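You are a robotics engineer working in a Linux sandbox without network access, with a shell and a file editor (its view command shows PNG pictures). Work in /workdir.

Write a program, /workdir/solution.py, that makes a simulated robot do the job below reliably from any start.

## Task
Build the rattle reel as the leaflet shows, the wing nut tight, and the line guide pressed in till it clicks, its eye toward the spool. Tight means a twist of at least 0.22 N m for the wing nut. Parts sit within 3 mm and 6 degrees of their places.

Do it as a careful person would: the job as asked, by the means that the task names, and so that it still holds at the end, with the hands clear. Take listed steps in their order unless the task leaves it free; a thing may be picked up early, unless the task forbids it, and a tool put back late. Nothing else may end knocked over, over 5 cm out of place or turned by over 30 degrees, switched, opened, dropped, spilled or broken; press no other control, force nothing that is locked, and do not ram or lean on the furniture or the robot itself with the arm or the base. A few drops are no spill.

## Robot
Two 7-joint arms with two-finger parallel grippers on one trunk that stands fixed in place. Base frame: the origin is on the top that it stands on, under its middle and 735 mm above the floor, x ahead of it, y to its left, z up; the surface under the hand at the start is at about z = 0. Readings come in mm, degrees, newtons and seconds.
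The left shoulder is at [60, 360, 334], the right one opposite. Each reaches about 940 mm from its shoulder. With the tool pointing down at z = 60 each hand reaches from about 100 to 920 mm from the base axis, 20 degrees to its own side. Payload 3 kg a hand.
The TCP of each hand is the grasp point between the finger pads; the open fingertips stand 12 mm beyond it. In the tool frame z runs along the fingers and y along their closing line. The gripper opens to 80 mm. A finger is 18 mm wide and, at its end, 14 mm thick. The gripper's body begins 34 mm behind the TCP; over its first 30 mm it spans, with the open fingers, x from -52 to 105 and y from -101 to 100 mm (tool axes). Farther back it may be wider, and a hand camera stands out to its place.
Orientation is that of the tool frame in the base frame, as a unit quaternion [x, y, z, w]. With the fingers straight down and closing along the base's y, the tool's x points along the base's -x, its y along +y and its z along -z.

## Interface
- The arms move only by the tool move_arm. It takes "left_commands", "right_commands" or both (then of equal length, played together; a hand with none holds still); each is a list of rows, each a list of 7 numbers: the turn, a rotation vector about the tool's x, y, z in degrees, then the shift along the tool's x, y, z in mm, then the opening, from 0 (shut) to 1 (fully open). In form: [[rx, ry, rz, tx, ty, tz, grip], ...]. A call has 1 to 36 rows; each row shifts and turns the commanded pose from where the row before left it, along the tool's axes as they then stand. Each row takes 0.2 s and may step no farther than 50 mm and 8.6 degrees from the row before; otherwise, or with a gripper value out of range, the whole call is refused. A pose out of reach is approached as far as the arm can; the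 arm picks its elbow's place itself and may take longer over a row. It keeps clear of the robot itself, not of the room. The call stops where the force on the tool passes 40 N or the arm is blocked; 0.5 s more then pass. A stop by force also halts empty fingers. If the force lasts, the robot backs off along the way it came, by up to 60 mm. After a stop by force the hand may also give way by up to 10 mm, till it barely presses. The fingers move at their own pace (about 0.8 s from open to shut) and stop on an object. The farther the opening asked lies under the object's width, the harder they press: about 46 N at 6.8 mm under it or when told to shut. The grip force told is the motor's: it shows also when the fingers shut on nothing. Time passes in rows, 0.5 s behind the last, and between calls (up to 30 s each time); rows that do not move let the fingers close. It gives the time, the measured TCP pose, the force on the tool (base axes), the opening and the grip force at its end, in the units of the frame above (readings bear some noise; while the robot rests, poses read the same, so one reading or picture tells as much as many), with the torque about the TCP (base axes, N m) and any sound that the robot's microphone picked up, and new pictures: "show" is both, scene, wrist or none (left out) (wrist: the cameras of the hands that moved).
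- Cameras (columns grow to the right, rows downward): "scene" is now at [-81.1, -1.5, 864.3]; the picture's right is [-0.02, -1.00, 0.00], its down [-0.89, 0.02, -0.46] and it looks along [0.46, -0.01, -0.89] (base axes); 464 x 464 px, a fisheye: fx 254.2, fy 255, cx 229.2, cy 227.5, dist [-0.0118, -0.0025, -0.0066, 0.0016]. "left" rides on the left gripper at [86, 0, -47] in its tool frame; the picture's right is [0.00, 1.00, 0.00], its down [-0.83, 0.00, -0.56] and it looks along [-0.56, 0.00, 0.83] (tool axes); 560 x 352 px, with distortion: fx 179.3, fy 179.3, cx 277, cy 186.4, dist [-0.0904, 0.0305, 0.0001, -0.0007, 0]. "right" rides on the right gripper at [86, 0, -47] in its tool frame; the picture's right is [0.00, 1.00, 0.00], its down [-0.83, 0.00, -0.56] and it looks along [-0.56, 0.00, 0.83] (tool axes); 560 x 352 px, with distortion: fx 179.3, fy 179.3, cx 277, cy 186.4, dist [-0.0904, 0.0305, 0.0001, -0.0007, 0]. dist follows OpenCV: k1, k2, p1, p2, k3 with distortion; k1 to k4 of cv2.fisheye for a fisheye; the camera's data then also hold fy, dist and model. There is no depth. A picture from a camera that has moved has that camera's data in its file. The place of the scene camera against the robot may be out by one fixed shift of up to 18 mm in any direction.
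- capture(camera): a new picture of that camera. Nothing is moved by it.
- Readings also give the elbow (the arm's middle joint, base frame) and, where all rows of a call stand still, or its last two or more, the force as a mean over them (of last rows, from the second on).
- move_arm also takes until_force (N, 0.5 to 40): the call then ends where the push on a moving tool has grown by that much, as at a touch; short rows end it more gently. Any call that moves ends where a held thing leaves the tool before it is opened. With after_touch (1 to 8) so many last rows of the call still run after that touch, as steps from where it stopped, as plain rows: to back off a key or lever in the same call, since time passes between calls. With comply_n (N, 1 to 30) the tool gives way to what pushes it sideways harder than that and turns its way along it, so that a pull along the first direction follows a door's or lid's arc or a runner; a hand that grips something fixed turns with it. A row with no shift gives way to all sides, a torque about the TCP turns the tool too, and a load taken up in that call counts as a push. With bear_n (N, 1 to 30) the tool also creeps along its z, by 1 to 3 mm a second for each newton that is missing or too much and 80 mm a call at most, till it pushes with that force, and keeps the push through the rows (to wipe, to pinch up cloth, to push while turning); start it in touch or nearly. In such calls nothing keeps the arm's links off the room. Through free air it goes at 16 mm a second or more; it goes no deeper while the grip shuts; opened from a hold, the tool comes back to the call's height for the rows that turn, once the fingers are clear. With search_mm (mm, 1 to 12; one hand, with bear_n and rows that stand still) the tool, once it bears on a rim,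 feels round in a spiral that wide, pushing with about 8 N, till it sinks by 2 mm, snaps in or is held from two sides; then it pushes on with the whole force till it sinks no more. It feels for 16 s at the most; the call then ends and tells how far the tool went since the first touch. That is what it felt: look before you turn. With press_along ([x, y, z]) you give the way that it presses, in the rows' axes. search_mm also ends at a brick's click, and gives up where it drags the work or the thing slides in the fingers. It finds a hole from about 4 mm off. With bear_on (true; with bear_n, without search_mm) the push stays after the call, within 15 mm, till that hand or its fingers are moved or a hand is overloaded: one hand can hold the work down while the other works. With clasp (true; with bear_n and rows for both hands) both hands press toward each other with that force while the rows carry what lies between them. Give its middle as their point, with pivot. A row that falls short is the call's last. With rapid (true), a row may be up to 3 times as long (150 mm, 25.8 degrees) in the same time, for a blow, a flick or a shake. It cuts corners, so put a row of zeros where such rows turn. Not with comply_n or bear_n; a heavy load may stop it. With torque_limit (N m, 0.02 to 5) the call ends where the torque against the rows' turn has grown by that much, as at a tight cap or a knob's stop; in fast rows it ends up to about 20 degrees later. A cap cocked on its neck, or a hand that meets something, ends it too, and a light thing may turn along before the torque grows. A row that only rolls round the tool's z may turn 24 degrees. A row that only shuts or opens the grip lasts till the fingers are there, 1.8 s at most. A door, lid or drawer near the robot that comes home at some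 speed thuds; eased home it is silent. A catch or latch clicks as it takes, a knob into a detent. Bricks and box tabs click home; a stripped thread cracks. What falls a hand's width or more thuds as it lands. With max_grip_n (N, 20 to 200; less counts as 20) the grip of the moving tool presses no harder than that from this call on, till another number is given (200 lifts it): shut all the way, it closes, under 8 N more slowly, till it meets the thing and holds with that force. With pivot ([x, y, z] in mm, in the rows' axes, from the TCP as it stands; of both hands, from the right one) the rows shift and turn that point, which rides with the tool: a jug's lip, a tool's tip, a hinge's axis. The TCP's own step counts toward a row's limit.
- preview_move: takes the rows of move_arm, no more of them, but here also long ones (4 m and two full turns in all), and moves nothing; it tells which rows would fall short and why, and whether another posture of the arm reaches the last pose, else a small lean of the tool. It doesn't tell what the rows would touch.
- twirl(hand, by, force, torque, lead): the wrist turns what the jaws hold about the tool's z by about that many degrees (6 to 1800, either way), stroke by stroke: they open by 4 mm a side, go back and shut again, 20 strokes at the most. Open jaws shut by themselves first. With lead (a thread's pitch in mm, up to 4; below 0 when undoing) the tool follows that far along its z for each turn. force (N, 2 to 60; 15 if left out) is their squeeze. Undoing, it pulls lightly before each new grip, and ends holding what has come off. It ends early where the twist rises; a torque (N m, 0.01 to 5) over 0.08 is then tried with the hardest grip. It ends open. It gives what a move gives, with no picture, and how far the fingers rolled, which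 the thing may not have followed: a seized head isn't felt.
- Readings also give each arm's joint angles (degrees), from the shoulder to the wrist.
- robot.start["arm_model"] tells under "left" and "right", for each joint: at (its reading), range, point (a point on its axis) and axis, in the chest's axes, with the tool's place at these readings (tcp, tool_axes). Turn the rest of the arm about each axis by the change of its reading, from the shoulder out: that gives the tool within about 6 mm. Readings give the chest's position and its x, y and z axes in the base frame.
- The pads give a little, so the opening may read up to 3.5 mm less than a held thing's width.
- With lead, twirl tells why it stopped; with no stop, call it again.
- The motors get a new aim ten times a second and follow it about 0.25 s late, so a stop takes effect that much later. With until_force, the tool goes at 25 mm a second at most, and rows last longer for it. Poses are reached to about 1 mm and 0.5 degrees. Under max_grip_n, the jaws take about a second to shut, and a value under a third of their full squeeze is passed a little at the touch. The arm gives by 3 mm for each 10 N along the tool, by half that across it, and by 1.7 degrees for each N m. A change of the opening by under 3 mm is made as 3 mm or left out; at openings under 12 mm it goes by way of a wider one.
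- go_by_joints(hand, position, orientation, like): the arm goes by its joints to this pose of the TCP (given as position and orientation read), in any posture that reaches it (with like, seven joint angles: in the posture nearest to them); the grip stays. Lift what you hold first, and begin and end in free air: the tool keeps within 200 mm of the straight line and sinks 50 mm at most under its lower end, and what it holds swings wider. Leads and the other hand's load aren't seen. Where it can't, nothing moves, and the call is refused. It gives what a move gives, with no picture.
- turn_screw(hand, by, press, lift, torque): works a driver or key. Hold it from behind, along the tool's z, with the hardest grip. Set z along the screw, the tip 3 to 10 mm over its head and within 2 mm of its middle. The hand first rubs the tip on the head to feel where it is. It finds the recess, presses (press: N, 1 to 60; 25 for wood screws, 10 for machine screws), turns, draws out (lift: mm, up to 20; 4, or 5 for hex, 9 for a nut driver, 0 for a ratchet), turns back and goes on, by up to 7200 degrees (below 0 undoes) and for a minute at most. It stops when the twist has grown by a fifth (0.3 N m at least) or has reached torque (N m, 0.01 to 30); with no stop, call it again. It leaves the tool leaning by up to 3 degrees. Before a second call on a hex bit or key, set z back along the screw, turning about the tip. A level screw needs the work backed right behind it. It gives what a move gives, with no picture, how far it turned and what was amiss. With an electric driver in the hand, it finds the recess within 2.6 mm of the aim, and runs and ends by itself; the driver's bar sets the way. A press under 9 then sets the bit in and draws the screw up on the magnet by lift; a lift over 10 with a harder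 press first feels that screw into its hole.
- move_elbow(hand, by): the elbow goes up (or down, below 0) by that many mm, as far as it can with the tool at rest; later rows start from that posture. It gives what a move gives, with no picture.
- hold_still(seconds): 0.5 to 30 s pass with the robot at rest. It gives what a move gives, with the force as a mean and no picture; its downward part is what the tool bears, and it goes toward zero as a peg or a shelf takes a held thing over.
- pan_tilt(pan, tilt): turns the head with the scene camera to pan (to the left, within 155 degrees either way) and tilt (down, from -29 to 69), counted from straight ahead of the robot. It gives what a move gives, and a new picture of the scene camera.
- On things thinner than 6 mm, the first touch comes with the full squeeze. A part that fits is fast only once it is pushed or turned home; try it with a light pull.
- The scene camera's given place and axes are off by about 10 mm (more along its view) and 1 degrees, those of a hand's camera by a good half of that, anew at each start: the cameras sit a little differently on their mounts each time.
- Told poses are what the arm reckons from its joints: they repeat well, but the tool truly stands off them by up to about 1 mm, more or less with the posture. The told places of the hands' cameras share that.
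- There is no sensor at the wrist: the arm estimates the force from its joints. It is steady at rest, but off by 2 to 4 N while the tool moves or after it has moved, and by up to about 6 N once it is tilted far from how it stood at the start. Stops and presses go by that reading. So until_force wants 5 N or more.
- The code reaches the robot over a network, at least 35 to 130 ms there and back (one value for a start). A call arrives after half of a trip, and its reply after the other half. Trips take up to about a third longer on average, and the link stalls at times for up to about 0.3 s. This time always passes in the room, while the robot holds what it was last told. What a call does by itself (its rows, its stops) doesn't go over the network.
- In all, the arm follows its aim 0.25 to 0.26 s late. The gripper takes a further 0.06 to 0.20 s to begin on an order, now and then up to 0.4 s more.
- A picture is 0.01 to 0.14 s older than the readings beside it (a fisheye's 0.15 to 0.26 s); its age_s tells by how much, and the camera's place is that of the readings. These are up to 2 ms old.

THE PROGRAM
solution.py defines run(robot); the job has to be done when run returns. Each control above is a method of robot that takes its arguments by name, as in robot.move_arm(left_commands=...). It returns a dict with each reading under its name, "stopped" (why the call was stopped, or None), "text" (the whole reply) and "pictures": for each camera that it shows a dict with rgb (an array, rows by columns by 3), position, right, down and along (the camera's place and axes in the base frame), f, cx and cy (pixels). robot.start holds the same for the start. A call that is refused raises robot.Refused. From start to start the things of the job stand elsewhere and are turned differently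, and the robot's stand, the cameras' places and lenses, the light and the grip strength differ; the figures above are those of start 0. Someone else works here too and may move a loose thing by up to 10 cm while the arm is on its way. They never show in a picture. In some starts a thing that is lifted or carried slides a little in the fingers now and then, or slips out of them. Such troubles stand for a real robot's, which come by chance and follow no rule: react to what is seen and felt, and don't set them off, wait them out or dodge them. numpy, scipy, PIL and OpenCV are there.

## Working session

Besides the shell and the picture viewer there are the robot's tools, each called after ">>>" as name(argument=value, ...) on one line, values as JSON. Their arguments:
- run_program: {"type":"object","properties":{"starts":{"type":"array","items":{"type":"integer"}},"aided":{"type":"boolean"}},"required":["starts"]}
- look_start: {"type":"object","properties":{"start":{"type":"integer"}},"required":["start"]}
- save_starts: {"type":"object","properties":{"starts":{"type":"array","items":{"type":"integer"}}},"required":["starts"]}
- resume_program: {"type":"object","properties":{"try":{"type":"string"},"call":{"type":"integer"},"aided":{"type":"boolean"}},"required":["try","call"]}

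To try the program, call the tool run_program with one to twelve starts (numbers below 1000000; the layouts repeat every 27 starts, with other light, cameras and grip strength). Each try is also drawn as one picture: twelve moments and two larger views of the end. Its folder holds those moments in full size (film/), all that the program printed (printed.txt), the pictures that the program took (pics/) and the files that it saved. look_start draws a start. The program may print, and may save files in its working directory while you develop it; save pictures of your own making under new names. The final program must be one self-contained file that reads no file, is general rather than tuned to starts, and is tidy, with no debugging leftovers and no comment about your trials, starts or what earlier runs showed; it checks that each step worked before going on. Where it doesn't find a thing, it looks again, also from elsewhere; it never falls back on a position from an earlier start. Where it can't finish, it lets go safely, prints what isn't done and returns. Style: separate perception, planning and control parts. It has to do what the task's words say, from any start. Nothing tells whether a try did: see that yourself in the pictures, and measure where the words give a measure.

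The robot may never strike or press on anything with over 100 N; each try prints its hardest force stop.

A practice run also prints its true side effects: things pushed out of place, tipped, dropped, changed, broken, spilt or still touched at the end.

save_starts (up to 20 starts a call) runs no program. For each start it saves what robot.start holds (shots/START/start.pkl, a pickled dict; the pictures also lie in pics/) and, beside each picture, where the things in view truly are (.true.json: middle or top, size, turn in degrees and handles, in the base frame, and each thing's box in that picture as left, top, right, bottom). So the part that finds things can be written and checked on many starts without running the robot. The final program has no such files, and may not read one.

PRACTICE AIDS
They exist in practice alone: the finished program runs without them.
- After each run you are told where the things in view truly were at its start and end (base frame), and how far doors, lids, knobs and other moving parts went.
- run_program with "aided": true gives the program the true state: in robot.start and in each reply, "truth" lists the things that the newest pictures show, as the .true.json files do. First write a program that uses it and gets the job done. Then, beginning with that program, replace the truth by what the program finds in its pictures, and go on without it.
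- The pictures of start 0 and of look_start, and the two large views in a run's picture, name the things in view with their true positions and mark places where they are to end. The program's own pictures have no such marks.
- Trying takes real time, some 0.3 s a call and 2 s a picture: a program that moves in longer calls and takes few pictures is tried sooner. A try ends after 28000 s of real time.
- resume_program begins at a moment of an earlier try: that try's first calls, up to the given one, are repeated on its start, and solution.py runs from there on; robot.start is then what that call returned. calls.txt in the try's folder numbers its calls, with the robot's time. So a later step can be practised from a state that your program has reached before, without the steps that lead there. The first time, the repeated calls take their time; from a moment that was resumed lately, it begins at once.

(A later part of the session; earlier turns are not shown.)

>>> run_program(starts=[332,333,334,335,336,338,339,340,341,342,343,344], aided=true)

```text
start 332: the program ran to its end; ended at 1077 s after 597 calls; force stops 0; side effects: none; picture: runs/068_start332/film.png
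truly, at the start (base frame, mm): spool spacer middle [298.0, -104.0, 18.0], turned 158.0 degrees; spool bushing middle [377.0, -111.0, 47.0], turned -45.0 degrees; red spool half middle [84.0, -117.0, 34.0], turned -75.0 degrees; cream spool half middle [210.0, 36.0, 24.0], turned -173.0 degrees; reel bell middle [499.0, -161.0, 21.0], turned -64.0 degrees; reel bell middle [651.0, -296.0, 9.0], turned -45.0 degrees; reel bell middle [573.0, -366.0, 9.0], turned -25.0 degrees; spool rung middle [451.0, -249.0, 42.0], turned -45.0 degrees; spool rung middle [486.0, -284.0, 42.0], turned -45.0 degrees; spool rung middle [522.0, -320.0, 42.0], turned -45.0 degrees; spool rung middle [490.0, -210.0, 42.0], turned -45.0 degrees; spool rung middle [525.0, -245.0, 42.0], turned -45.0 degrees; spool rung middle [561.0, -281.0, 42.0], turned -45.0 degrees; drag washer middle [419.0, -153.0, 22.0], turned -45.0 degrees; wing nut middle [215.0, -301.0, 7.0], turned 122.0 degrees; line guide middle [430.0, -412.0, 49.0], turned -45.0 degrees
truly, at the end (base frame, mm): red spool half middle [302.0, -215.0, 65.0], turned -47.0 degrees; cream spool half middle [302.0, -215.0, 99.0], turned -106.0 degrees; spool rung middle [265.0, -223.0, 73.0], turned -50.0 degrees; spool rung middle [339.0, -206.0, 73.0], turned -119.0 degrees; spool rung middle [313.0, -179.0, 73.0], turned -61.0 degrees; spool rung middle [276.0, -187.0, 73.0], turned -62.0 degrees; spool rung middle [328.0, -243.0, 73.0], turned -62.0 degrees; drag washer middle [302.0, -214.0, 113.0], turned -3.0 degrees; wing nut middle [303.0, -215.0, 125.0], turned 89.0 degrees; line guide middle [247.0, -158.0, 52.0], turned -47.0 degrees; reel leaflet middle [509.0, 19.0, 133.0], turned -42.0 degrees
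  screwed True 2227 0.02
END call 597 t 1077 short 0 0

start 333: the program ran to its end; ended at 984 s after 541 calls; force stops 0; side effects: none; picture: runs/068_start333/film.png
truly, at the start (base frame, mm): spool spacer middle [294.0, -387.0, 6.0], turned 127.0 degrees; spool bushing middle [377.0, -111.0, 47.0], turned -45.0 degrees; red spool half middle [125.0, -203.0, 30.0], turned -31.0 degrees; cream spool half middle [240.0, -7.0, 24.0], turned 134.0 degrees; reel bell middle [609.0, -371.0, 9.0], turned 37.0 degrees; reel bell middle [376.0, -475.0, 9.0], turned 100.0 degrees; reel bell middle [599.0, -268.0, 21.0], turned -101.0 degrees; spool rung middle [451.0, -249.0, 42.0], turned -45.0 degrees; spool rung middle [487.0, -284.0, 42.0], turned -45.0 degrees; spool rung middle [522.0, -320.0, 42.0], turned -45.0 degrees; spool rung middle [490.0, -210.0, 42.0], turned -45.0 degrees; spool rung middle [525.0, -245.0, 42.0], turned -45.0 degrees; spool rung middle [561.0, -281.0, 42.0], turned -45.0 degrees; drag washer middle [419.0, -153.0, 22.0], turned -45.0 degrees; wing nut middle [250.0, -364.0, 10.0], turned -41.0 degrees; line guide middle [430.0, -411.0, 49.0], turned -45.0 degrees
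truly, at the end (base frame, mm): red spool half middle [304.0, -215.0, 65.0], turned -48.0 degrees; cream spool half middle [304.0, -215.0, 99.0], turned 132.0 degrees; spool rung middle [315.0, -179.0, 73.0], turned -46.0 degrees; spool rung middle [278.0, -187.0, 73.0], turned -62.0 degrees; spool rung middle [341.0, -207.0, 73.0], turned -122.0 degrees; spool rung middle [292.0, -251.0, 73.0], turned -111.0 degrees; spool rung middle [267.0, -223.0, 73.0], turned -49.0 degrees; spool rung middle [329.0, -243.0, 73.0], turned 164.0 degrees; drag washer middle [304.0, -215.0, 113.0], turned -16.0 degrees; wing nut middle [304.0, -215.0, 125.0], turned -107.0 degrees; line guide middle [248.0, -158.0, 52.0], turned -45.0 degrees; reel leaflet middle [517.0, 11.0, 133.0], turned -42.0 degrees
  screwed True 2228 0.21
END call 541 t 983 short 0 0

start 334: the program ran to its end; ended at 1012 s after 638 calls; force stops 0; side effects: none; picture: runs/068_start334/film.png
truly, at the start (base frame, mm): spool spacer middle [629.0, -215.0, 6.0], turned -51.0 degrees; spool bushing middle [377.0, -111.0, 47.0], turned -45.0 degrees; red spool half middle [76.0, -115.0, 34.0], turned -158.0 degrees; cream spool half middle [194.0, 84.0, 24.0], turned 134.0 degrees; reel bell middle [332.0, -368.0, 21.0], turned -73.0 degrees; reel bell middle [438.0, -464.0, 9.0], turned 98.0 degrees; reel bell middle [504.0, -428.0, 9.0], turned 10.0 degrees; spool rung middle [451.0, -249.0, 42.0], turned -45.0 degrees; spool rung middle [487.0, -284.0, 42.0], turned -45.0 degrees; spool rung middle [522.0, -320.0, 42.0], turned -45.0 degrees; spool rung middle [490.0, -210.0, 42.0], turned -45.0 degrees; spool rung middle [525.0, -245.0, 42.0], turned -45.0 degrees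; spool rung middle [561.0, -281.0, 42.0], turned -45.0 degrees; drag washer middle [419.0, -153.0, 22.0], turned -45.0 degrees; wing nut middle [137.0, -202.0, 10.0], turned -28.0 degrees; line guide middle [430.0, -411.0, 49.0], turned -45.0 degrees
truly, at the end (base frame, mm): red spool half middle [305.0, -216.0, 65.0], turned -43.0 degrees; cream spool half middle [304.0, -216.0, 99.0], turned -163.0 degrees; spool rung middle [268.0, -227.0, 73.0], turned -13.0 degrees; spool rung middle [341.0, -205.0, 73.0], turned -43.0 degrees; spool rung middle [277.0, -190.0, 73.0], turned -61.0 degrees; spool rung middle [332.0, -242.0, 73.0], turned -59.0 degrees; spool rung middle [296.0, -253.0, 73.0], turned -108.0 degrees; spool rung middle [313.0, -179.0, 73.0], turned -100.0 degrees; drag washer middle [304.0, -216.0, 113.0], turned 134.0 degrees; wing nut middle [304.0, -215.0, 125.0], turned 169.0 degrees; line guide middle [248.0, -158.0, 52.0], turned -45.0 degrees; reel leaflet middle [500.0, 13.0, 133.0], turned -45.0 degrees
  SHOVE left [ 175.6 -209.6   26.6] [  40.4 -173.4   26.6] [-0.  -0.2 -1. ]
  REACH 107 time: 193.0 | left_position: [2.5, -165.1, 129.6] | left_orientation: [0.863, 0.498, -0.075, 0.046] | left_wrist_force: [0.2, 0.7, 0.0] | left_wrist_torque: [-0.17, 0.09, -0.09] | left_width: 0.0 | left_grasp_for
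  ELBOW left [   2.1 -165.3  130. ] [ 24.   39.5  67.3 133.3 -60.3  35.2  15.2] [ 23.9  39.5  67.4 133.3 -60.2  35.2  15.2] True
  REACH 112 time: 200.4 | left_position: [2.5, -165.4, 129.2] | left_orientation: [-0.247, 0.921, -0.078, -0.292] | left_wrist_force: [-1.0, -0.1, 0.5] | left_wrist_torque: [0.07, -0.31, 0.07] | left_width: 0.0 | left_grasp_
  ELBOW left [   1.9 -165.8  129.6] [ 22.5  37.4  64.3 142.6  -1.4   7.  109.1] [ 22.3  37.7  64.5 142.5  -1.4   7.1 109. ] True
  SHOVE left [  75.6 -188.5   13.2] [  32.3 -163.5   13.2] [ 0.  0. -1.]
  REACH 200 time: 267.6 | left_position: [-3.5, -142.7, 129.2] | left_orientation: [0.862, 0.5, -0.074, 0.044] | left_wrist_force: [-0.4, 0.7, 0.9] | left_wrist_torque: [0.04, -0.19, -0.15] | left_width: 0.0 | left_grasp_for
  ELBOW left [  -4.4 -142.8  129.4] [ 20.3  39.4  70.6 137.1 -63.   35.3  18.4] [ 20.4  39.5  70.6 137.  -62.8  35.5  18.4] True
Trying again: the red half lies a little off.
  ELBOW left [ 329.7 -362.2  100.6] [  28.4   70.2   59.9   81.4  -80.5   51.6 -129.2] [  53.9   50.7   19.    85.4  -35.8   29.8 -143.8] True
  screwed True 2220 -0.02
END call 638 t 1012 short 59 0

start 335: the program ran to its end; ended at 1020 s after 585 calls; force stops 0; side effects: none; picture: runs/068_start335/film.png
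truly, at the start (base frame, mm): spool spacer middle [192.0, -129.0, 18.0], turned -110.0 degrees; spool bushing middle [377.0, -111.0, 47.0], turned -45.0 degrees; red spool half middle [105.0, -176.0, 31.0], turned -142.0 degrees; cream spool half middle [173.0, 67.0, 24.0], turned 134.0 degrees; reel bell middle [560.0, -344.0, 9.0], turned 24.0 degrees; reel bell middle [296.0, -47.0, 21.0], turned -35.0 degrees; reel bell middle [308.0, -304.0, 21.0], turned -142.0 degrees; spool rung middle [451.0, -249.0, 42.0], turned -45.0 degrees; spool rung middle [487.0, -284.0, 42.0], turned -45.0 degrees; spool rung middle [522.0, -320.0, 42.0], turned -45.0 degrees; spool rung middle [490.0, -210.0, 42.0], turned -45.0 degrees; spool rung middle [525.0, -245.0, 42.0], turned -45.0 degrees; spool rung middle [561.0, -281.0, 42.0], turned -45.0 degrees; drag washer middle [419.0, -153.0, 22.0], turned -45.0 degrees; wing nut middle [470.0, -163.0, 22.0], turned -153.0 degrees; line guide middle [430.0, -411.0, 49.0], turned -45.0 degrees
truly, at the end (base frame, mm): red spool half middle [303.0, -215.0, 65.0], turned -166.0 degrees; cream spool half middle [303.0, -215.0, 99.0], turned 74.0 degrees; spool rung middle [313.0, -179.0, 73.0], turned -61.0 degrees; spool rung middle [277.0, -188.0, 73.0], turned -46.0 degrees; spool rung middle [340.0, -206.0, 73.0], turned -135.0 degrees; spool rung middle [293.0, -252.0, 73.0], turned -108.0 degrees; spool rung middle [266.0, -225.0, 73.0], turned -61.0 degrees; spool rung middle [329.0, -243.0, 73.0], turned 104.0 degrees; drag washer middle [303.0, -215.0, 113.0], turned 56.0 degrees; wing nut middle [303.0, -214.0, 125.0], turned -77.0 degrees; line guide middle [247.0, -157.0, 52.0], turned -45.0 degrees
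  SHOVE right [ 536.5 -200.4   30. ] [ 493.2 -175.4   30. ] [ 0.  0. -1.]
  screwed True 2210 0.23
END call 585 t 1020 short 0 0

start 336: the program ran to its end; ended at 983 s after 541 calls; force stops 0; side effects: none; picture: runs/068_start336/film.png
truly, at the start (base frame, mm): spool spacer middle [414.0, -279.0, 18.0], turned -161.0 degrees; spool bushing middle [377.0, -111.0, 47.0], turned -45.0 degrees; red spool half middle [91.0, -116.0, 34.0], turned 53.0 degrees; cream spool half middle [215.0, -308.0, 19.0], turned -101.0 degrees; reel bell middle [373.0, -179.0, 21.0], turned -130.0 degrees; reel bell middle [466.0, -142.0, 21.0], turned 137.0 degrees; reel bell middle [320.0, -341.0, 21.0], turned 33.0 degrees; spool rung middle [451.0, -249.0, 42.0], turned -45.0 degrees; spool rung middle [487.0, -284.0, 42.0], turned -45.0 degrees; spool rung middle [522.0, -320.0, 42.0], turned -45.0 degrees; spool rung middle [490.0, -210.0, 42.0], turned -45.0 degrees; spool rung middle [525.0, -245.0, 42.0], turned -45.0 degrees; spool rung middle [561.0, -281.0, 42.0], turned -45.0 degrees; drag washer middle [419.0, -153.0, 22.0], turned -45.0 degrees; wing nut middle [645.0, -257.0, 10.0], turned 50.0 degrees; line guide middle [430.0, -411.0, 49.0], turned -45.0 degrees
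truly, at the end (base frame, mm): red spool half middle [303.0, -216.0, 65.0], turned 76.0 degrees; cream spool half middle [303.0, -216.0, 99.0], turned -45.0 degrees; spool rung middle [294.0, -253.0, 73.0], turned -107.0 degrees; spool rung middle [267.0, -227.0, 73.0], turned -44.0 degrees; spool rung middle [339.0, -206.0, 73.0], turned -150.0 degrees; spool rung middle [313.0, -180.0, 73.0], turned -57.0 degrees; spool rung middle [276.0, -190.0, 73.0], turned -59.0 degrees; drag washer middle [303.0, -216.0, 113.0], turned -31.0 degrees; wing nut middle [304.0, -215.0, 125.0], turned 150.0 degrees; line guide middle [248.0, -158.0, 52.0], turned -45.0 degrees
  screwed True 2223 0.06
END call 541 t 983 short 0 0

start 338: the program ran to its end; ended at 1201 s after 674 calls; force stops 0; side effects: none; picture: runs/068_start338/film.png
truly, at the start (base frame, mm): spool spacer middle [245.0, -275.0, 18.0], turned -43.0 degrees; spool bushing middle [377.0, -111.0, 47.0], turned -45.0 degrees; red spool half middle [139.0, -115.0, 34.0], turned -131.0 degrees; cream spool half middle [183.0, 16.0, 24.0], turned 139.0 degrees; reel bell middle [295.0, -118.0, 21.0], turned -152.0 degrees; reel bell middle [170.0, -267.0, 9.0], turned 148.0 degrees; reel bell middle [249.0, -331.0, 9.0], turned -163.0 degrees; spool rung middle [451.0, -249.0, 42.0], turned -45.0 degrees; spool rung middle [487.0, -284.0, 42.0], turned -45.0 degrees; spool rung middle [522.0, -320.0, 42.0], turned -45.0 degrees; spool rung middle [490.0, -210.0, 42.0], turned -45.0 degrees; spool rung middle [525.0, -245.0, 42.0], turned -45.0 degrees; spool rung middle [561.0, -281.0, 42.0], turned -45.0 degrees; drag washer middle [419.0, -153.0, 22.0], turned -45.0 degrees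; wing nut middle [414.0, -311.0, 22.0], turned -150.0 degrees; line guide middle [430.0, -411.0, 49.0], turned -45.0 degrees
truly, at the end (base frame, mm): red spool half middle [303.0, -215.0, 65.0], turned -164.0 degrees; cream spool half middle [303.0, -214.0, 99.0], turned 136.0 degrees; spool rung middle [312.0, -178.0, 73.0], turned -60.0 degrees; spool rung middle [275.0, -188.0, 73.0], turned -74.0 degrees; spool rung middle [339.0, -204.0, 73.0], turned -179.0 degrees; spool rung middle [266.0, -225.0, 73.0], turned -55.0 degrees; spool rung middle [293.0, -251.0, 73.0], turned -26.0 degrees; spool rung middle [330.0, -241.0, 73.0], turned -147.0 degrees; drag washer middle [303.0, -215.0, 113.0], turned -49.0 degrees; wing nut middle [303.0, -214.0, 125.0], turned -52.0 degrees; reel leaflet middle [516.0, 6.0, 133.0], turned -46.0 degrees
  STOP 99 [ 429.1 -302.6   56.8] stopped in row 6 (left hand): the held thing left the tool; the commanded pose is now the 
Trying again: the wing nut slipped out of the fingers.
  STOP 124 [269.9 -35.2 104. ] stopped in row 21 (left hand): the held thing left the tool; the commanded pose is now the
Trying again: the wing nut slipped out of the fingers.
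  SHOVE left [ 317.2 -105.3   25.3] [273.9 -80.3  25.3] [ 0.  0. -1.]
Trying again: the wing nut isn't where it was.
  screwed True 2232 -0.07
END call 674 t 1201 short 8 0

start 339: the program ran to its end; ended at 975 s after 551 calls; force stops 0; side effects: none; picture: runs/068_start339/film.png
truly, at the start (base frame, mm): spool spacer middle [545.0, -441.0, 6.0], turned 135.0 degrees; spool bushing middle [377.0, -111.0, 47.0], turned -45.0 degrees; red spool half middle [142.0, -231.0, 30.0], turned 11.0 degrees; cream spool half middle [238.0, 26.0, 24.0], turned -45.0 degrees; reel bell middle [291.0, -373.0, 9.0], turned 104.0 degrees; reel bell middle [444.0, -496.0, 9.0], turned 2.0 degrees; reel bell middle [202.0, -307.0, 9.0], turned -167.0 degrees; spool rung middle [451.0, -249.0, 42.0], turned -45.0 degrees; spool rung middle [487.0, -284.0, 42.0], turned -45.0 degrees; spool rung middle [522.0, -320.0, 42.0], turned -45.0 degrees; spool rung middle [490.0, -210.0, 42.0], turned -45.0 degrees; spool rung middle [525.0, -245.0, 42.0], turned -45.0 degrees; spool rung middle [561.0, -281.0, 42.0], turned -45.0 degrees; drag washer middle [419.0, -153.0, 22.0], turned -45.0 degrees; wing nut middle [402.0, -393.0, 22.0], turned -127.0 degrees; line guide middle [430.0, -411.0, 49.0], turned -45.0 degrees
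truly, at the end (base frame, mm): red spool half middle [303.0, -215.0, 65.0], turned -44.0 degrees; cream spool half middle [302.0, -215.0, 99.0], turned -104.0 degrees; spool rung middle [330.0, -241.0, 73.0], turned -44.0 degrees; spool rung middle [339.0, -205.0, 73.0], turned -29.0 degrees; spool rung middle [266.0, -226.0, 73.0], turned -30.0 degrees; spool rung middle [312.0, -178.0, 73.0], turned -88.0 degrees; spool rung middle [276.0, -189.0, 73.0], turned -58.0 degrees; spool rung middle [294.0, -252.0, 73.0], turned 76.0 degrees; drag washer middle [303.0, -215.0, 113.0], turned 13.0 degrees; wing nut middle [303.0, -215.0, 125.0], turned 74.0 degrees; line guide middle [247.0, -158.0, 52.0], turned -45.0 degrees; reel leaflet middle [510.0, 14.0, 133.0], turned -44.0 degrees
  screwed True 2258 -0.16
END call 551 t 975 short 0 0

start 340: the program ran to its end; ended at 1005 s after 574 calls; force stops 0; side effects: none; picture: runs/068_start340/film.png
truly, at the start (base frame, mm): spool spacer middle [197.0, -92.0, 18.0], turned -38.0 degrees; spool bushing middle [377.0, -111.0, 47.0], turned -45.0 degrees; red spool half middle [91.0, -160.0, 31.0], turned -41.0 degrees; cream spool half middle [238.0, 26.0, 24.0], turned -45.0 degrees; reel bell middle [501.0, -354.0, 21.0], turned 54.0 degrees; reel bell middle [170.0, -264.0, 9.0], turned -70.0 degrees; reel bell middle [388.0, -406.0, 21.0], turned -81.0 degrees; spool rung middle [451.0, -249.0, 42.0], turned -45.0 degrees; spool rung middle [487.0, -284.0, 42.0], turned -45.0 degrees; spool rung middle [522.0, -320.0, 42.0], turned -45.0 degrees; spool rung middle [490.0, -210.0, 42.0], turned -45.0 degrees; spool rung middle [525.0, -245.0, 42.0], turned -45.0 degrees; spool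 rung middle [561.0, -281.0, 42.0], turned -45.0 degrees; drag washer middle [419.0, -153.0, 22.0], turned -45.0 degrees; wing nut middle [335.0, -419.0, 10.0], turned -29.0 degrees; line guide middle [430.0, -411.0, 49.0], turned -45.0 degrees
truly, at the end (base frame, mm): red spool half middle [302.0, -215.0, 65.0], turned -48.0 degrees; cream spool half middle [302.0, -214.0, 99.0], turned -48.0 degrees; spool rung middle [291.0, -251.0, 73.0], turned -94.0 degrees; spool rung middle [265.0, -223.0, 73.0], turned -34.0 degrees; spool rung middle [327.0, -243.0, 73.0], turned 179.0 degrees; spool rung middle [314.0, -178.0, 73.0], turned -63.0 degrees; spool rung middle [277.0, -187.0, 73.0], turned -62.0 degrees; spool rung middle [339.0, -206.0, 73.0], turned -119.0 degrees; drag washer middle [303.0, -214.0, 113.0], turned -18.0 degrees; wing nut middle [303.0, -214.0, 125.0], turned 54.0 degrees; line guide middle [247.0, -157.0, 52.0], turned -44.0 degrees; reel leaflet middle [517.0, 11.0, 133.0], turned -43.0 degrees
  UNWIND right True
  screwed True 2232 0.13
END call 574 t 1005 short 4 0

start 341: the program ran to its end; ended at 1078 s after 597 calls; force stops 0; side effects: none; picture: runs/068_start341/film.png
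truly, at the start (base frame, mm): spool spacer middle [435.0, -220.0, 18.0], turned -35.0 degrees; spool bushing middle [377.0, -111.0, 47.0], turned -45.0 degrees; red spool half middle [115.0, -99.0, 34.0], turned 73.0 degrees; cream spool half middle [238.0, 26.0, 24.0], turned -45.0 degrees; reel bell middle [249.0, -263.0, 21.0], turned -98.0 degrees; reel bell middle [626.0, -238.0, 7.0], turned 43.0 degrees; reel bell middle [490.0, -484.0, 9.0], turned -30.0 degrees; spool rung middle [451.0, -249.0, 42.0], turned -45.0 degrees; spool rung middle [487.0, -284.0, 42.0], turned -45.0 degrees; spool rung middle [522.0, -320.0, 42.0], turned -45.0 degrees; spool rung middle [490.0, -210.0, 42.0], turned -45.0 degrees; spool rung middle [525.0, -245.0, 42.0], turned -45.0 degrees; spool rung middle [561.0, -281.0, 42.0], turned -45.0 degrees; drag washer middle [419.0, -153.0, 22.0], turned -45.0 degrees; wing nut middle [549.0, -365.0, 10.0], turned 54.0 degrees; line guide middle [430.0, -411.0, 49.0], turned -45.0 degrees
truly, at the end (base frame, mm): red spool half middle [303.0, -215.0, 65.0], turned -162.0 degrees; cream spool half middle [303.0, -215.0, 99.0], turned -41.0 degrees; spool rung middle [268.0, -227.0, 73.0], turned -13.0 degrees; spool rung middle [340.0, -203.0, 73.0], turned -56.0 degrees; spool rung middle [275.0, -190.0, 73.0], turned -58.0 degrees; spool rung middle [332.0, -241.0, 73.0], turned -56.0 degrees; spool rung middle [311.0, -179.0, 73.0], turned -86.0 degrees; drag washer middle [303.0, -215.0, 113.0], turned 11.0 degrees; wing nut middle [303.0, -214.0, 125.0], turned 109.0 degrees; line guide middle [247.0, -157.0, 52.0], turned -44.0 degrees; reel leaflet middle [507.0, 25.0, 133.0], turned -44.0 degrees
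  screwed True 2220 0.09
END call 597 t 1078 short 0 0

start 342: the program ran to its end; ended at 930 s after 539 calls; force stops 0; side effects: none; picture: runs/068_start342/film.png
truly, at the start (base frame, mm): spool spacer middle [269.0, -63.0, 18.0], turned 17.0 degrees; spool bushing middle [377.0, -111.0, 47.0], turned -45.0 degrees; red spool half middle [93.0, -127.0, 34.0], turned 61.0 degrees; cream spool half middle [238.0, 26.0, 24.0], turned -45.0 degrees; reel bell middle [304.0, -368.0, 9.0], turned -87.0 degrees; reel bell middle [602.0, -257.0, 21.0], turned -78.0 degrees; reel bell middle [365.0, -331.0, 21.0], turned 102.0 degrees; spool rung middle [451.0, -249.0, 42.0], turned -45.0 degrees; spool rung middle [487.0, -284.0, 42.0], turned -45.0 degrees; spool rung middle [522.0, -320.0, 42.0], turned -45.0 degrees; spool rung middle [490.0, -210.0, 42.0], turned -45.0 degrees; spool rung middle [525.0, -245.0, 42.0], turned -45.0 degrees; spool rung middle [561.0, -281.0, 42.0], turned -45.0 degrees; drag washer middle [419.0, -153.0, 22.0], turned -45.0 degrees; wing nut middle [373.0, -466.0, 10.0], turned 169.0 degrees; line guide middle [430.0, -411.0, 49.0], turned -45.0 degrees
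truly, at the end (base frame, mm): red spool half middle [303.0, -215.0, 65.0], turned 77.0 degrees; cream spool half middle [303.0, -215.0, 99.0], turned -104.0 degrees; spool rung middle [312.0, -179.0, 73.0], turned -45.0 degrees; spool rung middle [276.0, -189.0, 73.0], turned -33.0 degrees; spool rung middle [340.0, -205.0, 73.0], turned -134.0 degrees; spool rung middle [294.0, -252.0, 73.0], turned -57.0 degrees; spool rung middle [267.0, -226.0, 73.0], turned -104.0 degrees; spool rung middle [331.0, -241.0, 73.0], turned -163.0 degrees; drag washer middle [304.0, -215.0, 113.0], turned -17.0 degrees; wing nut middle [304.0, -215.0, 125.0], turned -107.0 degrees; line guide middle [248.0, -158.0, 52.0], turned -44.0 degrees; reel leaflet middle [506.0, 14.0, 133.0], turned -46.0 degrees
  screwed True 2227 -0.03
END call 539 t 930 short 0 0

start 343: the program ran to its end; ended at 1115 s after 645 calls; force stops 0; side effects: none; picture: runs/068_start343/film.png
truly, at the start (base frame, mm): spool spacer middle [347.0, -302.0, 18.0], turned 150.0 degrees; spool bushing middle [377.0, -111.0, 47.0], turned -45.0 degrees; red spool half middle [127.0, -104.0, 34.0], turned -32.0 degrees; cream spool half middle [238.0, 26.0, 24.0], turned -45.0 degrees; reel bell middle [180.0, -206.0, 21.0], turned -168.0 degrees; reel bell middle [385.0, -462.0, 9.0], turned -68.0 degrees; reel bell middle [252.0, -269.0, 21.0], turned 29.0 degrees; spool rung middle [451.0, -249.0, 42.0], turned -45.0 degrees; spool rung middle [487.0, -284.0, 42.0], turned -45.0 degrees; spool rung middle [522.0, -320.0, 42.0], turned -45.0 degrees; spool rung middle [490.0, -210.0, 42.0], turned -45.0 degrees; spool rung middle [525.0, -245.0, 42.0], turned -45.0 degrees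; spool rung middle [561.0, -281.0, 42.0], turned -45.0 degrees; drag washer middle [419.0, -153.0, 22.0], turned -45.0 degrees; wing nut middle [295.0, -409.0, 10.0], turned 163.0 degrees; line guide middle [430.0, -411.0, 49.0], turned -45.0 degrees
truly, at the end (base frame, mm): red spool half middle [304.0, -215.0, 65.0], turned -42.0 degrees; cream spool half middle [304.0, -214.0, 99.0], turned -41.0 degrees; spool rung middle [312.0, -177.0, 73.0], turned -41.0 degrees; spool rung middle [275.0, -189.0, 73.0], turned -58.0 degrees; spool rung middle [340.0, -202.0, 73.0], turned -132.0 degrees; spool rung middle [296.0, -251.0, 73.0], turned -107.0 degrees; spool rung middle [268.0, -227.0, 73.0], turned -43.0 degrees; spool rung middle [333.0, -240.0, 73.0], turned -57.0 degrees; drag washer middle [304.0, -214.0, 113.0], turned 13.0 degrees; wing nut middle [303.0, -214.0, 125.0], turned 148.0 degrees; line guide middle [248.0, -157.0, 52.0], turned -48.0 degrees; reel leaflet middle [519.0, 19.0, 133.0], turned -45.0 degrees
  screwed True 2259 -0.14
END call 645 t 1115 short 4 0

start 344: the program ran to its end; ended at 1015 s after 558 calls; force stops 0; side effects: none; picture: runs/068_start344/film.png
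truly, at the start (base frame, mm): spool spacer middle [402.0, -312.0, 18.0], turned -25.0 degrees; spool bushing middle [377.0, -111.0, 47.0], turned -45.0 degrees; red spool half middle [144.0, -69.0, 34.0], turned -45.0 degrees; cream spool half middle [238.0, 26.0, 24.0], turned -45.0 degrees; reel bell middle [525.0, -184.0, 21.0], turned 159.0 degrees; reel bell middle [491.0, -407.0, 9.0], turned -12.0 degrees; reel bell middle [561.0, -368.0, 9.0], turned -69.0 degrees; spool rung middle [451.0, -249.0, 42.0], turned -45.0 degrees; spool rung middle [487.0, -284.0, 42.0], turned -45.0 degrees; spool rung middle [522.0, -320.0, 42.0], turned -45.0 degrees; spool rung middle [490.0, -210.0, 42.0], turned -45.0 degrees; spool rung middle [525.0, -245.0, 42.0], turned -45.0 degrees; spool rung middle [561.0, -281.0, 42.0], turned -45.0 degrees; drag washer middle [419.0, -153.0, 22.0], turned -45.0 degrees; wing nut middle [348.0, -444.0, 10.0], turned -156.0 degrees; line guide middle [430.0, -411.0, 49.0], turned -45.0 degrees
truly, at the end (base frame, mm): red spool half middle [304.0, -216.0, 65.0], turned -45.0 degrees; cream spool half middle [304.0, -216.0, 99.0], turned -45.0 degrees; spool rung middle [314.0, -179.0, 73.0], turned -45.0 degrees; spool rung middle [267.0, -226.0, 73.0], turned -16.0 degrees; spool rung middle [341.0, -206.0, 73.0], turned -135.0 degrees; spool rung middle [294.0, -253.0, 73.0], turned -107.0 degrees; spool rung middle [331.0, -243.0, 73.0], turned -60.0 degrees; drag washer middle [304.0, -216.0, 113.0], turned 24.0 degrees; wing nut middle [304.0, -215.0, 125.0], turned 177.0 degrees; reel leaflet middle [506.0, 33.0, 133.0], turned -45.0 degrees
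Trying again: the bell isn't where it was.
  screwed True 2229 -0.09
END call 558 t 1015 short 0 0
```

```bash
cd /workdir; cut -c1-200 runs/068_start334/log.txt | sed -n 1,42p; echo ======; cut -c1-200 runs/068_start338/log.txt | sed -n 12,48p; echo =====; grep -v "stroke\|stance\|seen\|held" runs/068_start343/log.txt | cut -c1-160 | head -50
```

```text
 search red half 7 [(np.float64(0.78), array([  76., -114.,   35.]), 0)]
 search cream half 7 [(np.float64(0.86), array([194.,  85.,  25.]), 0)]
 search bell 7 [(np.float64(0.69), array([ 504., -426.,    8.]), 0), (np.float64(0.56), array([ 437., -462.,    9.]), 0), (np.float64(0.53), array([ 333., -366.,   21.]), 0)]
 search spacer 7 [(np.float64(0.85), array([ 629., -214.,    6.]), 0), (np.float64(0.52), array([681., -96.,  12.]), 89)]
 search wing nut 7 [(np.float64(0.65), array([ 137., -202.,   11.]), 0), (np.float64(0.34), array([294.,  91.,  11.]), 22)]
0 place_part spacer call 37 t 57 short 0
 take r c4.3 lean -31 hd -30>30 fall 50 agr 0.84 moved [ 1.1 -0.3  0. ] w 22.8/24
 held 0.85 end 49.6 d [-0.4 -0.   0.1] [ 0.1 -0.8  0.1] off [ 0.5  1.7 -0.8] 
 seen True 0.83 n99 [-0.2 -0.2  0.5] true (array([-0.5, -1.1, -0.2]), 9.0, 0)
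1 place_part bushing call 62 t 122 short 0
 take l c3.1 lean 0 hd -60>-60 fall 0 agr 0.45 moved [ 0.3 -0.1 -0. ] w 11.2/12
 held 0.94 end 0.0 d [-0.5 -0.1 -0.9] [-0.1  0.4  0. ] off [0.4 0.  0.1] 
 seen True 0.87 n155 [ 0.4 -0.7  0.4] true (array([-0.1, -1.1,  0.3]), -36.0, 0)
2 move_away wing nut call 86 t 162 short 0
  SHOVE left [ 175.6 -209.6   26.6] [  40.4 -173.4   26.6] [-0.  -0.2 -1. ]
  REACH 107 time: 193.0 | left_position: [2.5, -165.1, 129.6] | left_orientation: [0.863, 0.498, -0.075, 0.046] | left_wrist_force: [0.2, 0.7, 0.0] | left_wrist_torque: [-0.17, 0.09, -0.09] | left_wid
  ELBOW left [   2.1 -165.3  130. ] [ 24.   39.5  67.3 133.3 -60.3  35.2  15.2] [ 23.9  39.5  67.4 133.3 -60.2  35.2  15.2] True
  REACH 112 time: 200.4 | left_position: [2.5, -165.4, 129.2] | left_orientation: [-0.247, 0.921, -0.078, -0.292] | left_wrist_force: [-1.0, -0.1, 0.5] | left_wrist_torque: [0.07, -0.31, 0.07] | left_
  ELBOW left [   1.9 -165.8  129.6] [ 22.5  37.4  64.3 142.6  -1.4   7.  109.1] [ 22.3  37.7  64.5 142.5  -1.4   7.1 109. ] True
 search wing nut 2 [(np.float64(0.61), array([  39., -167.,   10.]), 0)]
2 move_away wing nut call 169 t 223 short 44
  SHOVE left [  75.6 -188.5   13.2] [  32.3 -163.5   13.2] [ 0.  0. -1.]
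  REACH 200 time: 267.6 | left_position: [-3.5, -142.7, 129.2] | left_orientation: [0.862, 0.5, -0.074, 0.044] | left_wrist_force: [-0.4, 0.7, 0.9] | left_wrist_torque: [0.04, -0.19, -0.15] | left_wid
  ELBOW left [  -4.4 -142.8  129.4] [ 20.3  39.4  70.6 137.1 -63.   35.3  18.4] [ 20.4  39.5  70.6 137.  -62.8  35.5  18.4] True
 search wing nut 3 [(np.float64(0.61), array([  16., -146.,   10.]), 0)]
2 move_away wing nut call 210 t 275 short 59
2 move_away wing nut call 210 t 275 short 59
2 place_part red half call 210 t 275 short 59
Trying again: the red half lies a little off.
2 place_part red half call 215 t 300 short 59
 take l c2.0 lean 0 hd 116>-127 fall 8 agr 0.77 moved [ 0.1 -0.1 -0. ] w 21.1/22
 held 0.69 end 8.4 d [ 0.1 -0.1 -0. ] [-0.1  0.1  2.7] off [ 0.3 -0.2  0.1] 
 seen True 0.69 n532 [-0.3 -0.5 -0.7] true (array([-0.8, -0.9, -0.2]), -45.0, 0)
3 place_part bell call 235 t 326 short 59
  ELBOW left [ 329.7 -362.2  100.6] [  28.4   70.2   59.9   81.4  -80.5   51.6 -129.2] [  53.9   50.7   19.    85.4  -35.8   29.8 -143.8] True
 take l c2.1 lean -19 hd 124>-135 fall 0 agr 0.69 moved [ 0.2 -0.1  0. ] w 13.0/14
 held 0.71 end 3.0 d [-0.1  0.   0.3] [0.1 0.5 0. ] off [ 0.2  0.2 -0.6] yaw -164.7
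 seen False 0.84 n12 [ 0.1 -0.4  0.1] true (array([-1.1, -1.8,  0.6]), 24.0, 0)
 seen False 0.37 n65 [-0.2 -0.1 -0.1] true (array([-1.4, -2.2,  0.6]), 24.0, 0)
 seen True 0.72 n69 [-0.3  0.5  0.1] true (array([-1. , -1.9,  0.6]), 24.0, 0)
4 place_part bell call 267 t 378 short 59
 take r c2.9 lean -30 hd -29>105 fall 0 agr 0.72 moved [ 0.4 -0.1  0. ] w 13.3/14
======
 take l c2.5 lean 0 hd -105>-105 fall 0 agr 0.47 moved [ 0.  -0.4 -0. ] w 11.2/12
 held 0.82 end 0.0 d [-0.4 -0.1 -1.1] [0.  0.5 0. ] off [ 0.4 -0.7 -1. ] 
 seen True 0.72 n156 [ 0.1 -0.7  0.5] true (array([-0.6, -0.3, -0.1]), -39.0, 0)
2 move_away wing nut call 89 t 170 short 0
  STOP 99 [ 429.1 -302.6   56.8] stopped in row 6 (left hand): the held thing left the tool; the commanded pose is now the 
 take ASIDE tilt 0>0 l c4.6 lean -10 hd -149>-120 fall 0 agr 0.71 moved [-0.2 -0.8  0. ] w 0.0/4
Trying again: the wing nut slipped out of the fingers.
 search wing nut 3 [(np.float64(0.62), array([ 423., -305.,   22.]), 0)]
2 move_away wing nut call 112 t 199 short 0
 take ASIDE tilt 0>0 l c4.4 lean -15 hd -149>0 fall 0 agr 0.66 moved [ 0.1 -0.5  0. ] w 3.2/4
  STOP 124 [269.9 -35.2 104. ] stopped in row 21 (left hand): the held thing left the tool; the commanded pose is now the
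Trying again: the wing nut slipped out of the fingers.
 search wing nut 3 [(np.float64(0.54), array([283., -86.,  20.]), 122)]
2 move_away wing nut call 138 t 245 short 0
  SHOVE left [ 317.2 -105.3   25.3] [273.9 -80.3  25.3] [ 0.  0. -1.]
 search wing nut 3 [(np.float64(0.58), array([252., -63.,  20.]), 123)]
2 move_away wing nut call 158 t 292 short 0
 take ASIDE tilt 123>123 l c14.6 lean 0 hd -178>-30 fall 0 agr 0.55 moved [-0.4  0.5 -0. ] w 40.0/41
2 move_away bell call 175 t 330 short 0
 take ASIDE tilt 0>0 l c9.3 lean 9 hd -139>-15 fall 0 agr 0.68 moved [ 0.1 -0.8 -0. ] w 13.6/14
2 place_part red half call 192 t 362 short 0
 take l c1.9 lean 0 hd -34>-67 fall 8 agr 0.76 moved [ 0.6 -0.3  0. ] w 21.2/22
 held 0.68 end 9.2 d [-0.6 -0.  -0.5] [0.1 1.2 3.7] off [ 0.3 -0.3 -0.2] 
 seen True 0.61 n580 [-0.7 -0.4 -0.3] true (array([-0.4,  0.3, -0.6]), -164.0, 0)
3 place_part bell call 212 t 398 short 0
 search bell 1 []
 take l c2.1 lean -19 hd 41>-135 fall 0 agr 0.34 moved [-0.1  0.2 -0. ] w 13.4/14
 held 0.70 end 3.0 d [-0.  0. -1.] [0.  1.1 0. ] off [ 0.4  0.  -1.1] yaw 75.5
 seen False 0.00 n8 [-0.8  1.4 -0.2] true (array([-0.7,  0.5,  0.2]), 26.0, 0)
 seen True 0.42 n64 [ 0.1 -1.1 -0.2] true (array([-0.6,  0.4,  0.2]), 26.0, 0)
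4 place_part bell call 239 t 442 short 0
 take l c2.7 lean 20 hd -15>-75 fall 3 agr 0.67 moved [-0.1  0.1  0. ] w 12.8/14
 held 0.56 end 6.0 d [-0.3  0.  -0.7] [ 0.  -0.3 -0. ] off [ 0.2 -0.7 -1.4] yaw 75.4
 seen True 0.56 n82 [-0.2  0.6 -0.1] true (array([-0. ,  0.7,  0.5]), -143.0, 0)
5 place_part bell call 259 t 470 short 0
 take l c3.0 lean -19 hd 26>-15 fall 0 agr 0.69 moved [ 1.  -0.6  0. ] w 14.0/14
 held 0.51 end 3.0 d [-0.  -0.1 -0.1] [ 0.  -0.4  0. ] off [-0.2 -0.1 -1. ] yaw 75.4
=====
 search red half 7 [(np.float64(0.78), array([ 126., -105.,   34.]), 0), (np.float64(0.33), array([237.,  25.,  35.]), 0)]
 search cream half 7 [(np.float64(0.75), array([237.,  25.,  24.]), 0)]
 search bell 7 [(np.float64(0.63), array([ 385., -462.,    9.]), 0), (np.float64(0.37), array([ 253., -270.,   21.]), 0)]
 search bell 3 []
 search spacer 7 [(np.float64(0.84), array([ 348., -302.,   19.]), 0), (np.float64(0.47), array([ 300., -409.,   12.]), 91)]
 search wing nut 7 [(np.float64(0.63), array([ 296., -409.,   12.]), 0)]
0 place_part spacer call 49 t 94 short 0
 search bell 7 [(np.float64(0.4), array([ 292., -297.,   20.]), 0), (np.float64(0.36), array([ 182., -207.,   21.]), 0)]
 search bell 3 [(np.float64(0.42), array([ 293., -298.,   22.]), 0)]
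 search bell 7 [(np.float64(0.37), array([ 181., -207.,   21.]), 0)]
 search bell 3 [(np.float64(0.48), array([ 181., -206.,   21.]), 0)]
 take l c1.0 lean 0 hd -45>-150 fall 51 agr 0.90 moved [ 1.  -0.4  0. ] w 23.1/24
1 place_part bushing call 172 t 309 short 4
 take l c2.5 lean 0 hd -135>-150 fall 0 agr 0.46 moved [-0.2 -0.4 -0. ] w 12.1/12
2 move_away bell call 192 t 339 short 4
 search bell 1 []
 take ASIDE tilt 0>0 l c0.0 lean 0 hd -139>-150 fall 0 agr 0.47 moved [ 0.2  0.2 -0. ] w 13.1/14
2 place_part red half call 209 t 372 short 4
 take l c1.9 lean 0 hd -175>173 fall 8 agr 0.76 moved [0.2 0.3 0.1] w 21.2/22
3 place_part bell call 229 t 407 short 4
 search bell 1 []
 take l c2.0 lean -19 hd 135>-135 fall 0 agr 0.36 moved [-0.1  0.7  0. ] w 13.9/14
4 place_part bell call 256 t 448 short 4
 take l c3.3 lean 20 hd -148>-75 fall 6 agr 0.59 moved [ 0.4  0.  -0. ] w 13.4/14
5 place_part bell call 276 t 475 short 4
 take r c2.7 lean -19 hd -121>-14 fall 0 agr 0.71 moved [1.1 0.1 0. ] w 13.9/14
6 place_part rung call 312 t 526 short 4
 take l c0.6 lean 0 hd -60>-59 fall 0 agr 0.38 moved [ 0.2 -0.3  0. ] w 8.8/10
7 place_part rung call 336 t 572 short 4
 take l c0.0 lean 0 hd -44>-58 fall 0 agr 0.39 moved [-0. -0.  0.] w 8.8/10
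8 place_part rung call 356 t 602 short 4
 take l c0.1 lean 0 hd -30>-29 fall 0 agr 0.40 moved [ 0.1 -0.   0. ] w 8.8/10
9 place_part rung call 376 t 637 short 4
 take l c0.1 lean 0 hd 0>-58 fall 0 agr 0.44 moved [ 0.1 -0.1  0. ] w 8.8/10
10 place_part rung call 396 t 673 short 4
 take l c0.7 lean 9 hd -30>-42 fall 0 agr 0.34 moved [-0.1 -0.1 -0. ] w 8.8/10
11 place_part rung call 423 t 711 short 4
 take l c0.7 lean 10 hd -45>-130 fall 0 agr 0.29 moved [ 0.1 -0.2  0. ] w 8.8/10
12 place_part cream half call 443 t 739 short 4
 take l c0.0 lean 0 hd -82>-78 fall 0 agr 0.83 moved [ 1.3  1.2 -0.1] w 25.2/26
13 place_part washer call 471 t 780 short 4
 take l c0.6 lean 0 hd -120>-60 fall 3 agr 0.63 moved [0.  0.1 0. ] w 24.0/26
14 place_part wing nut call 491 t 804 short 4
 take r c3.2 lean -30 hd -17>30 fall 0 agr 0.65 moved [-0.3 -1.2 -0. ] w 16.8/18
15 tighten  call 515 t 836 short 4
  screwed True 2259 -0.14
15 place_part guide call 614 t 1060 short 4
 take r c1.1 lean -43 hd 105>105 fall 0 agr 0.58 moved [-0.1  0.1  0. ] w 12.1/13
  touch holding [0.3 0.3 7. ] F [-1.1  1.3  0.6]
  ODD 638 ['heard: snap'] ['heard']
```

```bash
cd /workdir; grep -A2 " w [0-9.]*/4$" runs/0[4-6]*/log.txt | cut -c1-190 | grep -v "^--"; echo; for r in runs/*start307 runs/*start226 runs/*start280 runs/*start118; do [ -f $r/log.txt ] && echo $r && grep -A4 "move_away wing nut\|place_part wing nut" $r/log.txt | cut -c1-150 | grep -v "seen\|held"; done; grep -A3 "place_part wing nut" runs/068_start334/log.txt | cut -c1-150; echo; grep -c slipped runs/06[3-8]*/log.txt | grep -v ":0"
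```

```text
runs/046_start158/log.txt: take ASIDE tilt 22>0 r c4.9 lean 0 hd 111>60 fall 0 agr 0.60 moved [ 0.8 -0.6 -0.7] w 3.1/4
runs/046_start158/log.txt-  touch holding [-0.5  0.4  1.2] F [0.  1.4 1.1]
runs/046_start158/log.txt-2 move_away bell call 79 t 144 short 0
runs/052_start230/log.txt: take ASIDE tilt 0>0 l c4.3 lean 0 hd -149>-90 fall 0 agr 0.67 moved [ 0.4 -0.9 -0. ] w 3.2/4
runs/052_start230/log.txt-  touch holding [ 0.2 -0.8  1.8] F [0.2 1.9 2.1]
runs/052_start230/log.txt-2 move_away bell call 102 t 166 short 0
runs/057_start227/log.txt: take ASIDE tilt 0>0 r c5.4 lean 10 hd 27>60 fall 0 agr 0.43 moved [ 0.3 -0.   0. ] w 3.3/4
runs/057_start227/log.txt-  touch holding [ 0.3 -0.1 -0.2] F [ 0.9 -1.2  1.4]
runs/057_start227/log.txt-14 place_part wing nut call 440 t 644 short 0
runs/057_start230/log.txt: take ASIDE tilt 0>0 l c4.3 lean 0 hd -151>-90 fall 0 agr 0.65 moved [ 0.1 -1.2  0. ] w 3.2/4
runs/057_start230/log.txt-2 move_away bell call 107 t 168 short 0
runs/057_start230/log.txt- take ASIDE tilt 0>0 l c6.0 lean -42 hd 74>-135 fall 0 agr 0.65 moved [1.8 2.9 0. ] w 13.0/14
runs/057_start232/log.txt: take ASIDE tilt 0>0 r c5.1 lean -25 hd -30>60 fall 0 agr 0.66 moved [-0.5 -0.1  0. ] w 3.0/4
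runs/057_start232/log.txt-  touch holding [0.  0.3 1.7] F [-0.2  1.2  0.5]
runs/057_start232/log.txt-2 move_away bell call 131 t 215 short 0
runs/057_start241/log.txt: take ASIDE tilt 0>0 r c7.0 lean -43 hd -6>180 fall 0 agr 0.73 moved [-0.2 -1.5  0. ] w 2.9/4
runs/057_start241/log.txt-  touch holding [-1.   0.3  1.5] F [-2.4 -1.2  0.4]
runs/057_start241/log.txt-2 move_away bell call 111 t 184 short 0
runs/058_start239/log.txt: take ASIDE tilt 19>0 r c5.5 lean 0 hd -70>91 fall 0 agr 0.63 moved [ 0.7  0.6 -0.2] w 3.1/4
runs/058_start239/log.txt-  touch holding [ 0.2 -0.1  1.4] F [ 2.2 -0.3 -1. ]
runs/058_start239/log.txt-2 move_away bell call 143 t 248 short 0
runs/063_start307/log.txt: take ASIDE tilt 0>0 l c6.9 lean -30 hd 7>60 fall 0 agr 0.67 moved [ 0.5 -0.1  0. ] w 3.3/4
runs/063_start307/log.txt-  touch holding [ 0.2 -0.4  0.4] F [-0.7  1.7  1.5]
runs/063_start307/log.txt-2 place_part red half call 123 t 229 short 0
runs/064_start311/log.txt: take ASIDE tilt 0>0 l c5.3 lean 0 hd -149>-90 fall 0 agr 0.69 moved [ 0.3 -0.7  0. ] w 3.1/4
runs/064_start311/log.txt-2 move_away bell call 111 t 201 short 0
runs/064_start311/log.txt- take ASIDE tilt 0>0 l c8.3 lean 10 hd -138>-75 fall 1 agr 0.68 moved [-0.5  0.4 -0. ] w 13.4/14
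runs/064_start313/log.txt: take ASIDE tilt 0>0 r c5.1 lean -25 hd -28>60 fall 0 agr 0.69 moved [ 0.9 -1.   0. ] w 3.2/4
runs/064_start313/log.txt-  touch holding [0.2 0.1 0.3] F [-1.2 -1.4  0.7]
runs/064_start313/log.txt-2 move_away bell call 132 t 248 short 0
runs/064_start320/log.txt: take ASIDE tilt 24>0 r c5.1 lean 0 hd 111>61 fall 0 agr 0.66 moved [ 1.1 -0.4  0.8] w 3.2/4
runs/064_start320/log.txt-  STOP 138 [ 527.3 -297.   102.5] stopped in row 4 (right hand): the held thing left the tool; the commanded pose is now the
runs/064_start320/log.txt-Trying again: the wing nut slipped out of the fingers.
runs/068_start335/log.txt: take ASIDE tilt 0>0 r c4.3 lean 0 hd 60>30 fall 0 agr 0.61 moved [-0.5 -0.1  0. ] w 3.4/4
runs/068_start335/log.txt-2 move_away bell call 154 t 278 short 0
runs/068_start335/log.txt- take ASIDE tilt 0>0 l c1.1 lean 0 hd -120>-120 fall 0 agr 0.52 moved [ 0.1 -0.2  0. ] w 13.2/14
runs/068_start338/log.txt: take ASIDE tilt 0>0 l c4.6 lean -10 hd -149>-120 fall 0 agr 0.71 moved [-0.2 -0.8  0. ] w 0.0/4
runs/068_start338/log.txt-Trying again: the wing nut slipped out of the fingers.
runs/068_start338/log.txt- search wing nut 3 [(np.float64(0.62), array([ 423., -305.,   22.]), 0)]
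runs/068_start338/log.txt: take ASIDE tilt 0>0 l c4.4 lean -15 hd -149>0 fall 0 agr 0.66 moved [ 0.1 -0.5  0. ] w 3.2/4
runs/068_start338/log.txt-  STOP 124 [269.9 -35.2 104. ] stopped in row 21 (left hand): the held thing left the tool; the commanded pose is now the
runs/068_start338/log.txt-Trying again: the wing nut slipped out of the fingers.
runs/068_start340/log.txt: take ASIDE tilt 0>0 r c5.1 lean -24 hd -27>60 fall 0 agr 0.60 moved [ 0.3 -0.2  0. ] w 3.2/4
runs/068_start340/log.txt-2 move_away bell call 131 t 251 short 0
runs/068_start340/log.txt- take ASIDE tilt 0>0 l c9.1 lean 10 hd -148>-90 fall 0 agr 0.74 moved [ 0.6 -0.4  0. ] w 13.2/14

runs/063_start307
2 move_away wing nut call 86 t 164 short 0
  SHOVE left [ 147.2 -213.    13.2] [ 182.5 -248.4   13.2] [ 0.  0. -1.]
 search wing nut 3 [(np.float64(0.62), array([ 159., -228.,   10.]), 0)]
2 move_away wing nut call 106 t 199 short 0
 take ASIDE tilt 0>0 l c6.9 lean -30 hd 7>60 fall 0 agr 0.67 moved [ 0.5 -0.1  0. ] w 3.3/4
  touch holding [ 0.2 -0.4  0.4] F [-0.7  1.7  1.5]
2 place_part red half call 123 t 229 short 0
 take l c2.2 lean 0 hd 120>-7 fall 8 agr 0.71 moved [0.2 0.  0.1] w 21.0/22
--
14 place_part wing nut call 430 t 694 short 0
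 take l c0.4 lean 0 hd -120>-60 fall 0 agr 0.69 moved [-0.  -0.2 -0. ] w 17.1/18
15 tighten  call 450 t 716 short 0
runs/052_start226
2 move_away wing nut call 80 t 150 short 0
2 move_away wing nut call 80 t 150 short 0
2 move_away wing nut call 80 t 150 short 0
2 place_part red half call 80 t 150 short 0
 take l c4.8 lean -31 hd -15>-23 fall 9 agr 0.76 moved [ 0.7 -0.2 -0.1] w 20.8/22
--
14 place_part wing nut call 348 t 552 short 0
 take ASIDE tilt 0>0 l c6.8 lean 10 hd -118>-60 fall 0 agr 0.53 moved [ 0.3 -0.5 -0. ] w 40.0/41
14 place_part wing nut call 364 t 574 short 0
 take l c0.5 lean 0 hd -150>-45 fall 0 agr 0.73 moved [-0.3  0.5 -0. ] w 17.0/18
15 tighten  call 383 t 598 short 0
runs/044_start118
runs/049_start118
14 place_part wing nut call 500 t 729 short 59
 take l c7.9 lean -31 hd -8>15 fall 0 agr 0.79 moved [ 1.9 -0.1  0. ] w 16.7/18
 held 0.70 end 1.5 d [-0.  -0.1 -0.4] [-0.3  0.4  0.2] off [ 0.4  0.3 -0.6] 
 seen True 0.69 n211 [ 0.3  0.1 -0.5] true (array([-0.2, -0.9, -0.1]), -165.0, 0)

runs/064_start315/log.txt:1
runs/064_start320/log.txt:1
runs/068_start338/log.txt:2
```

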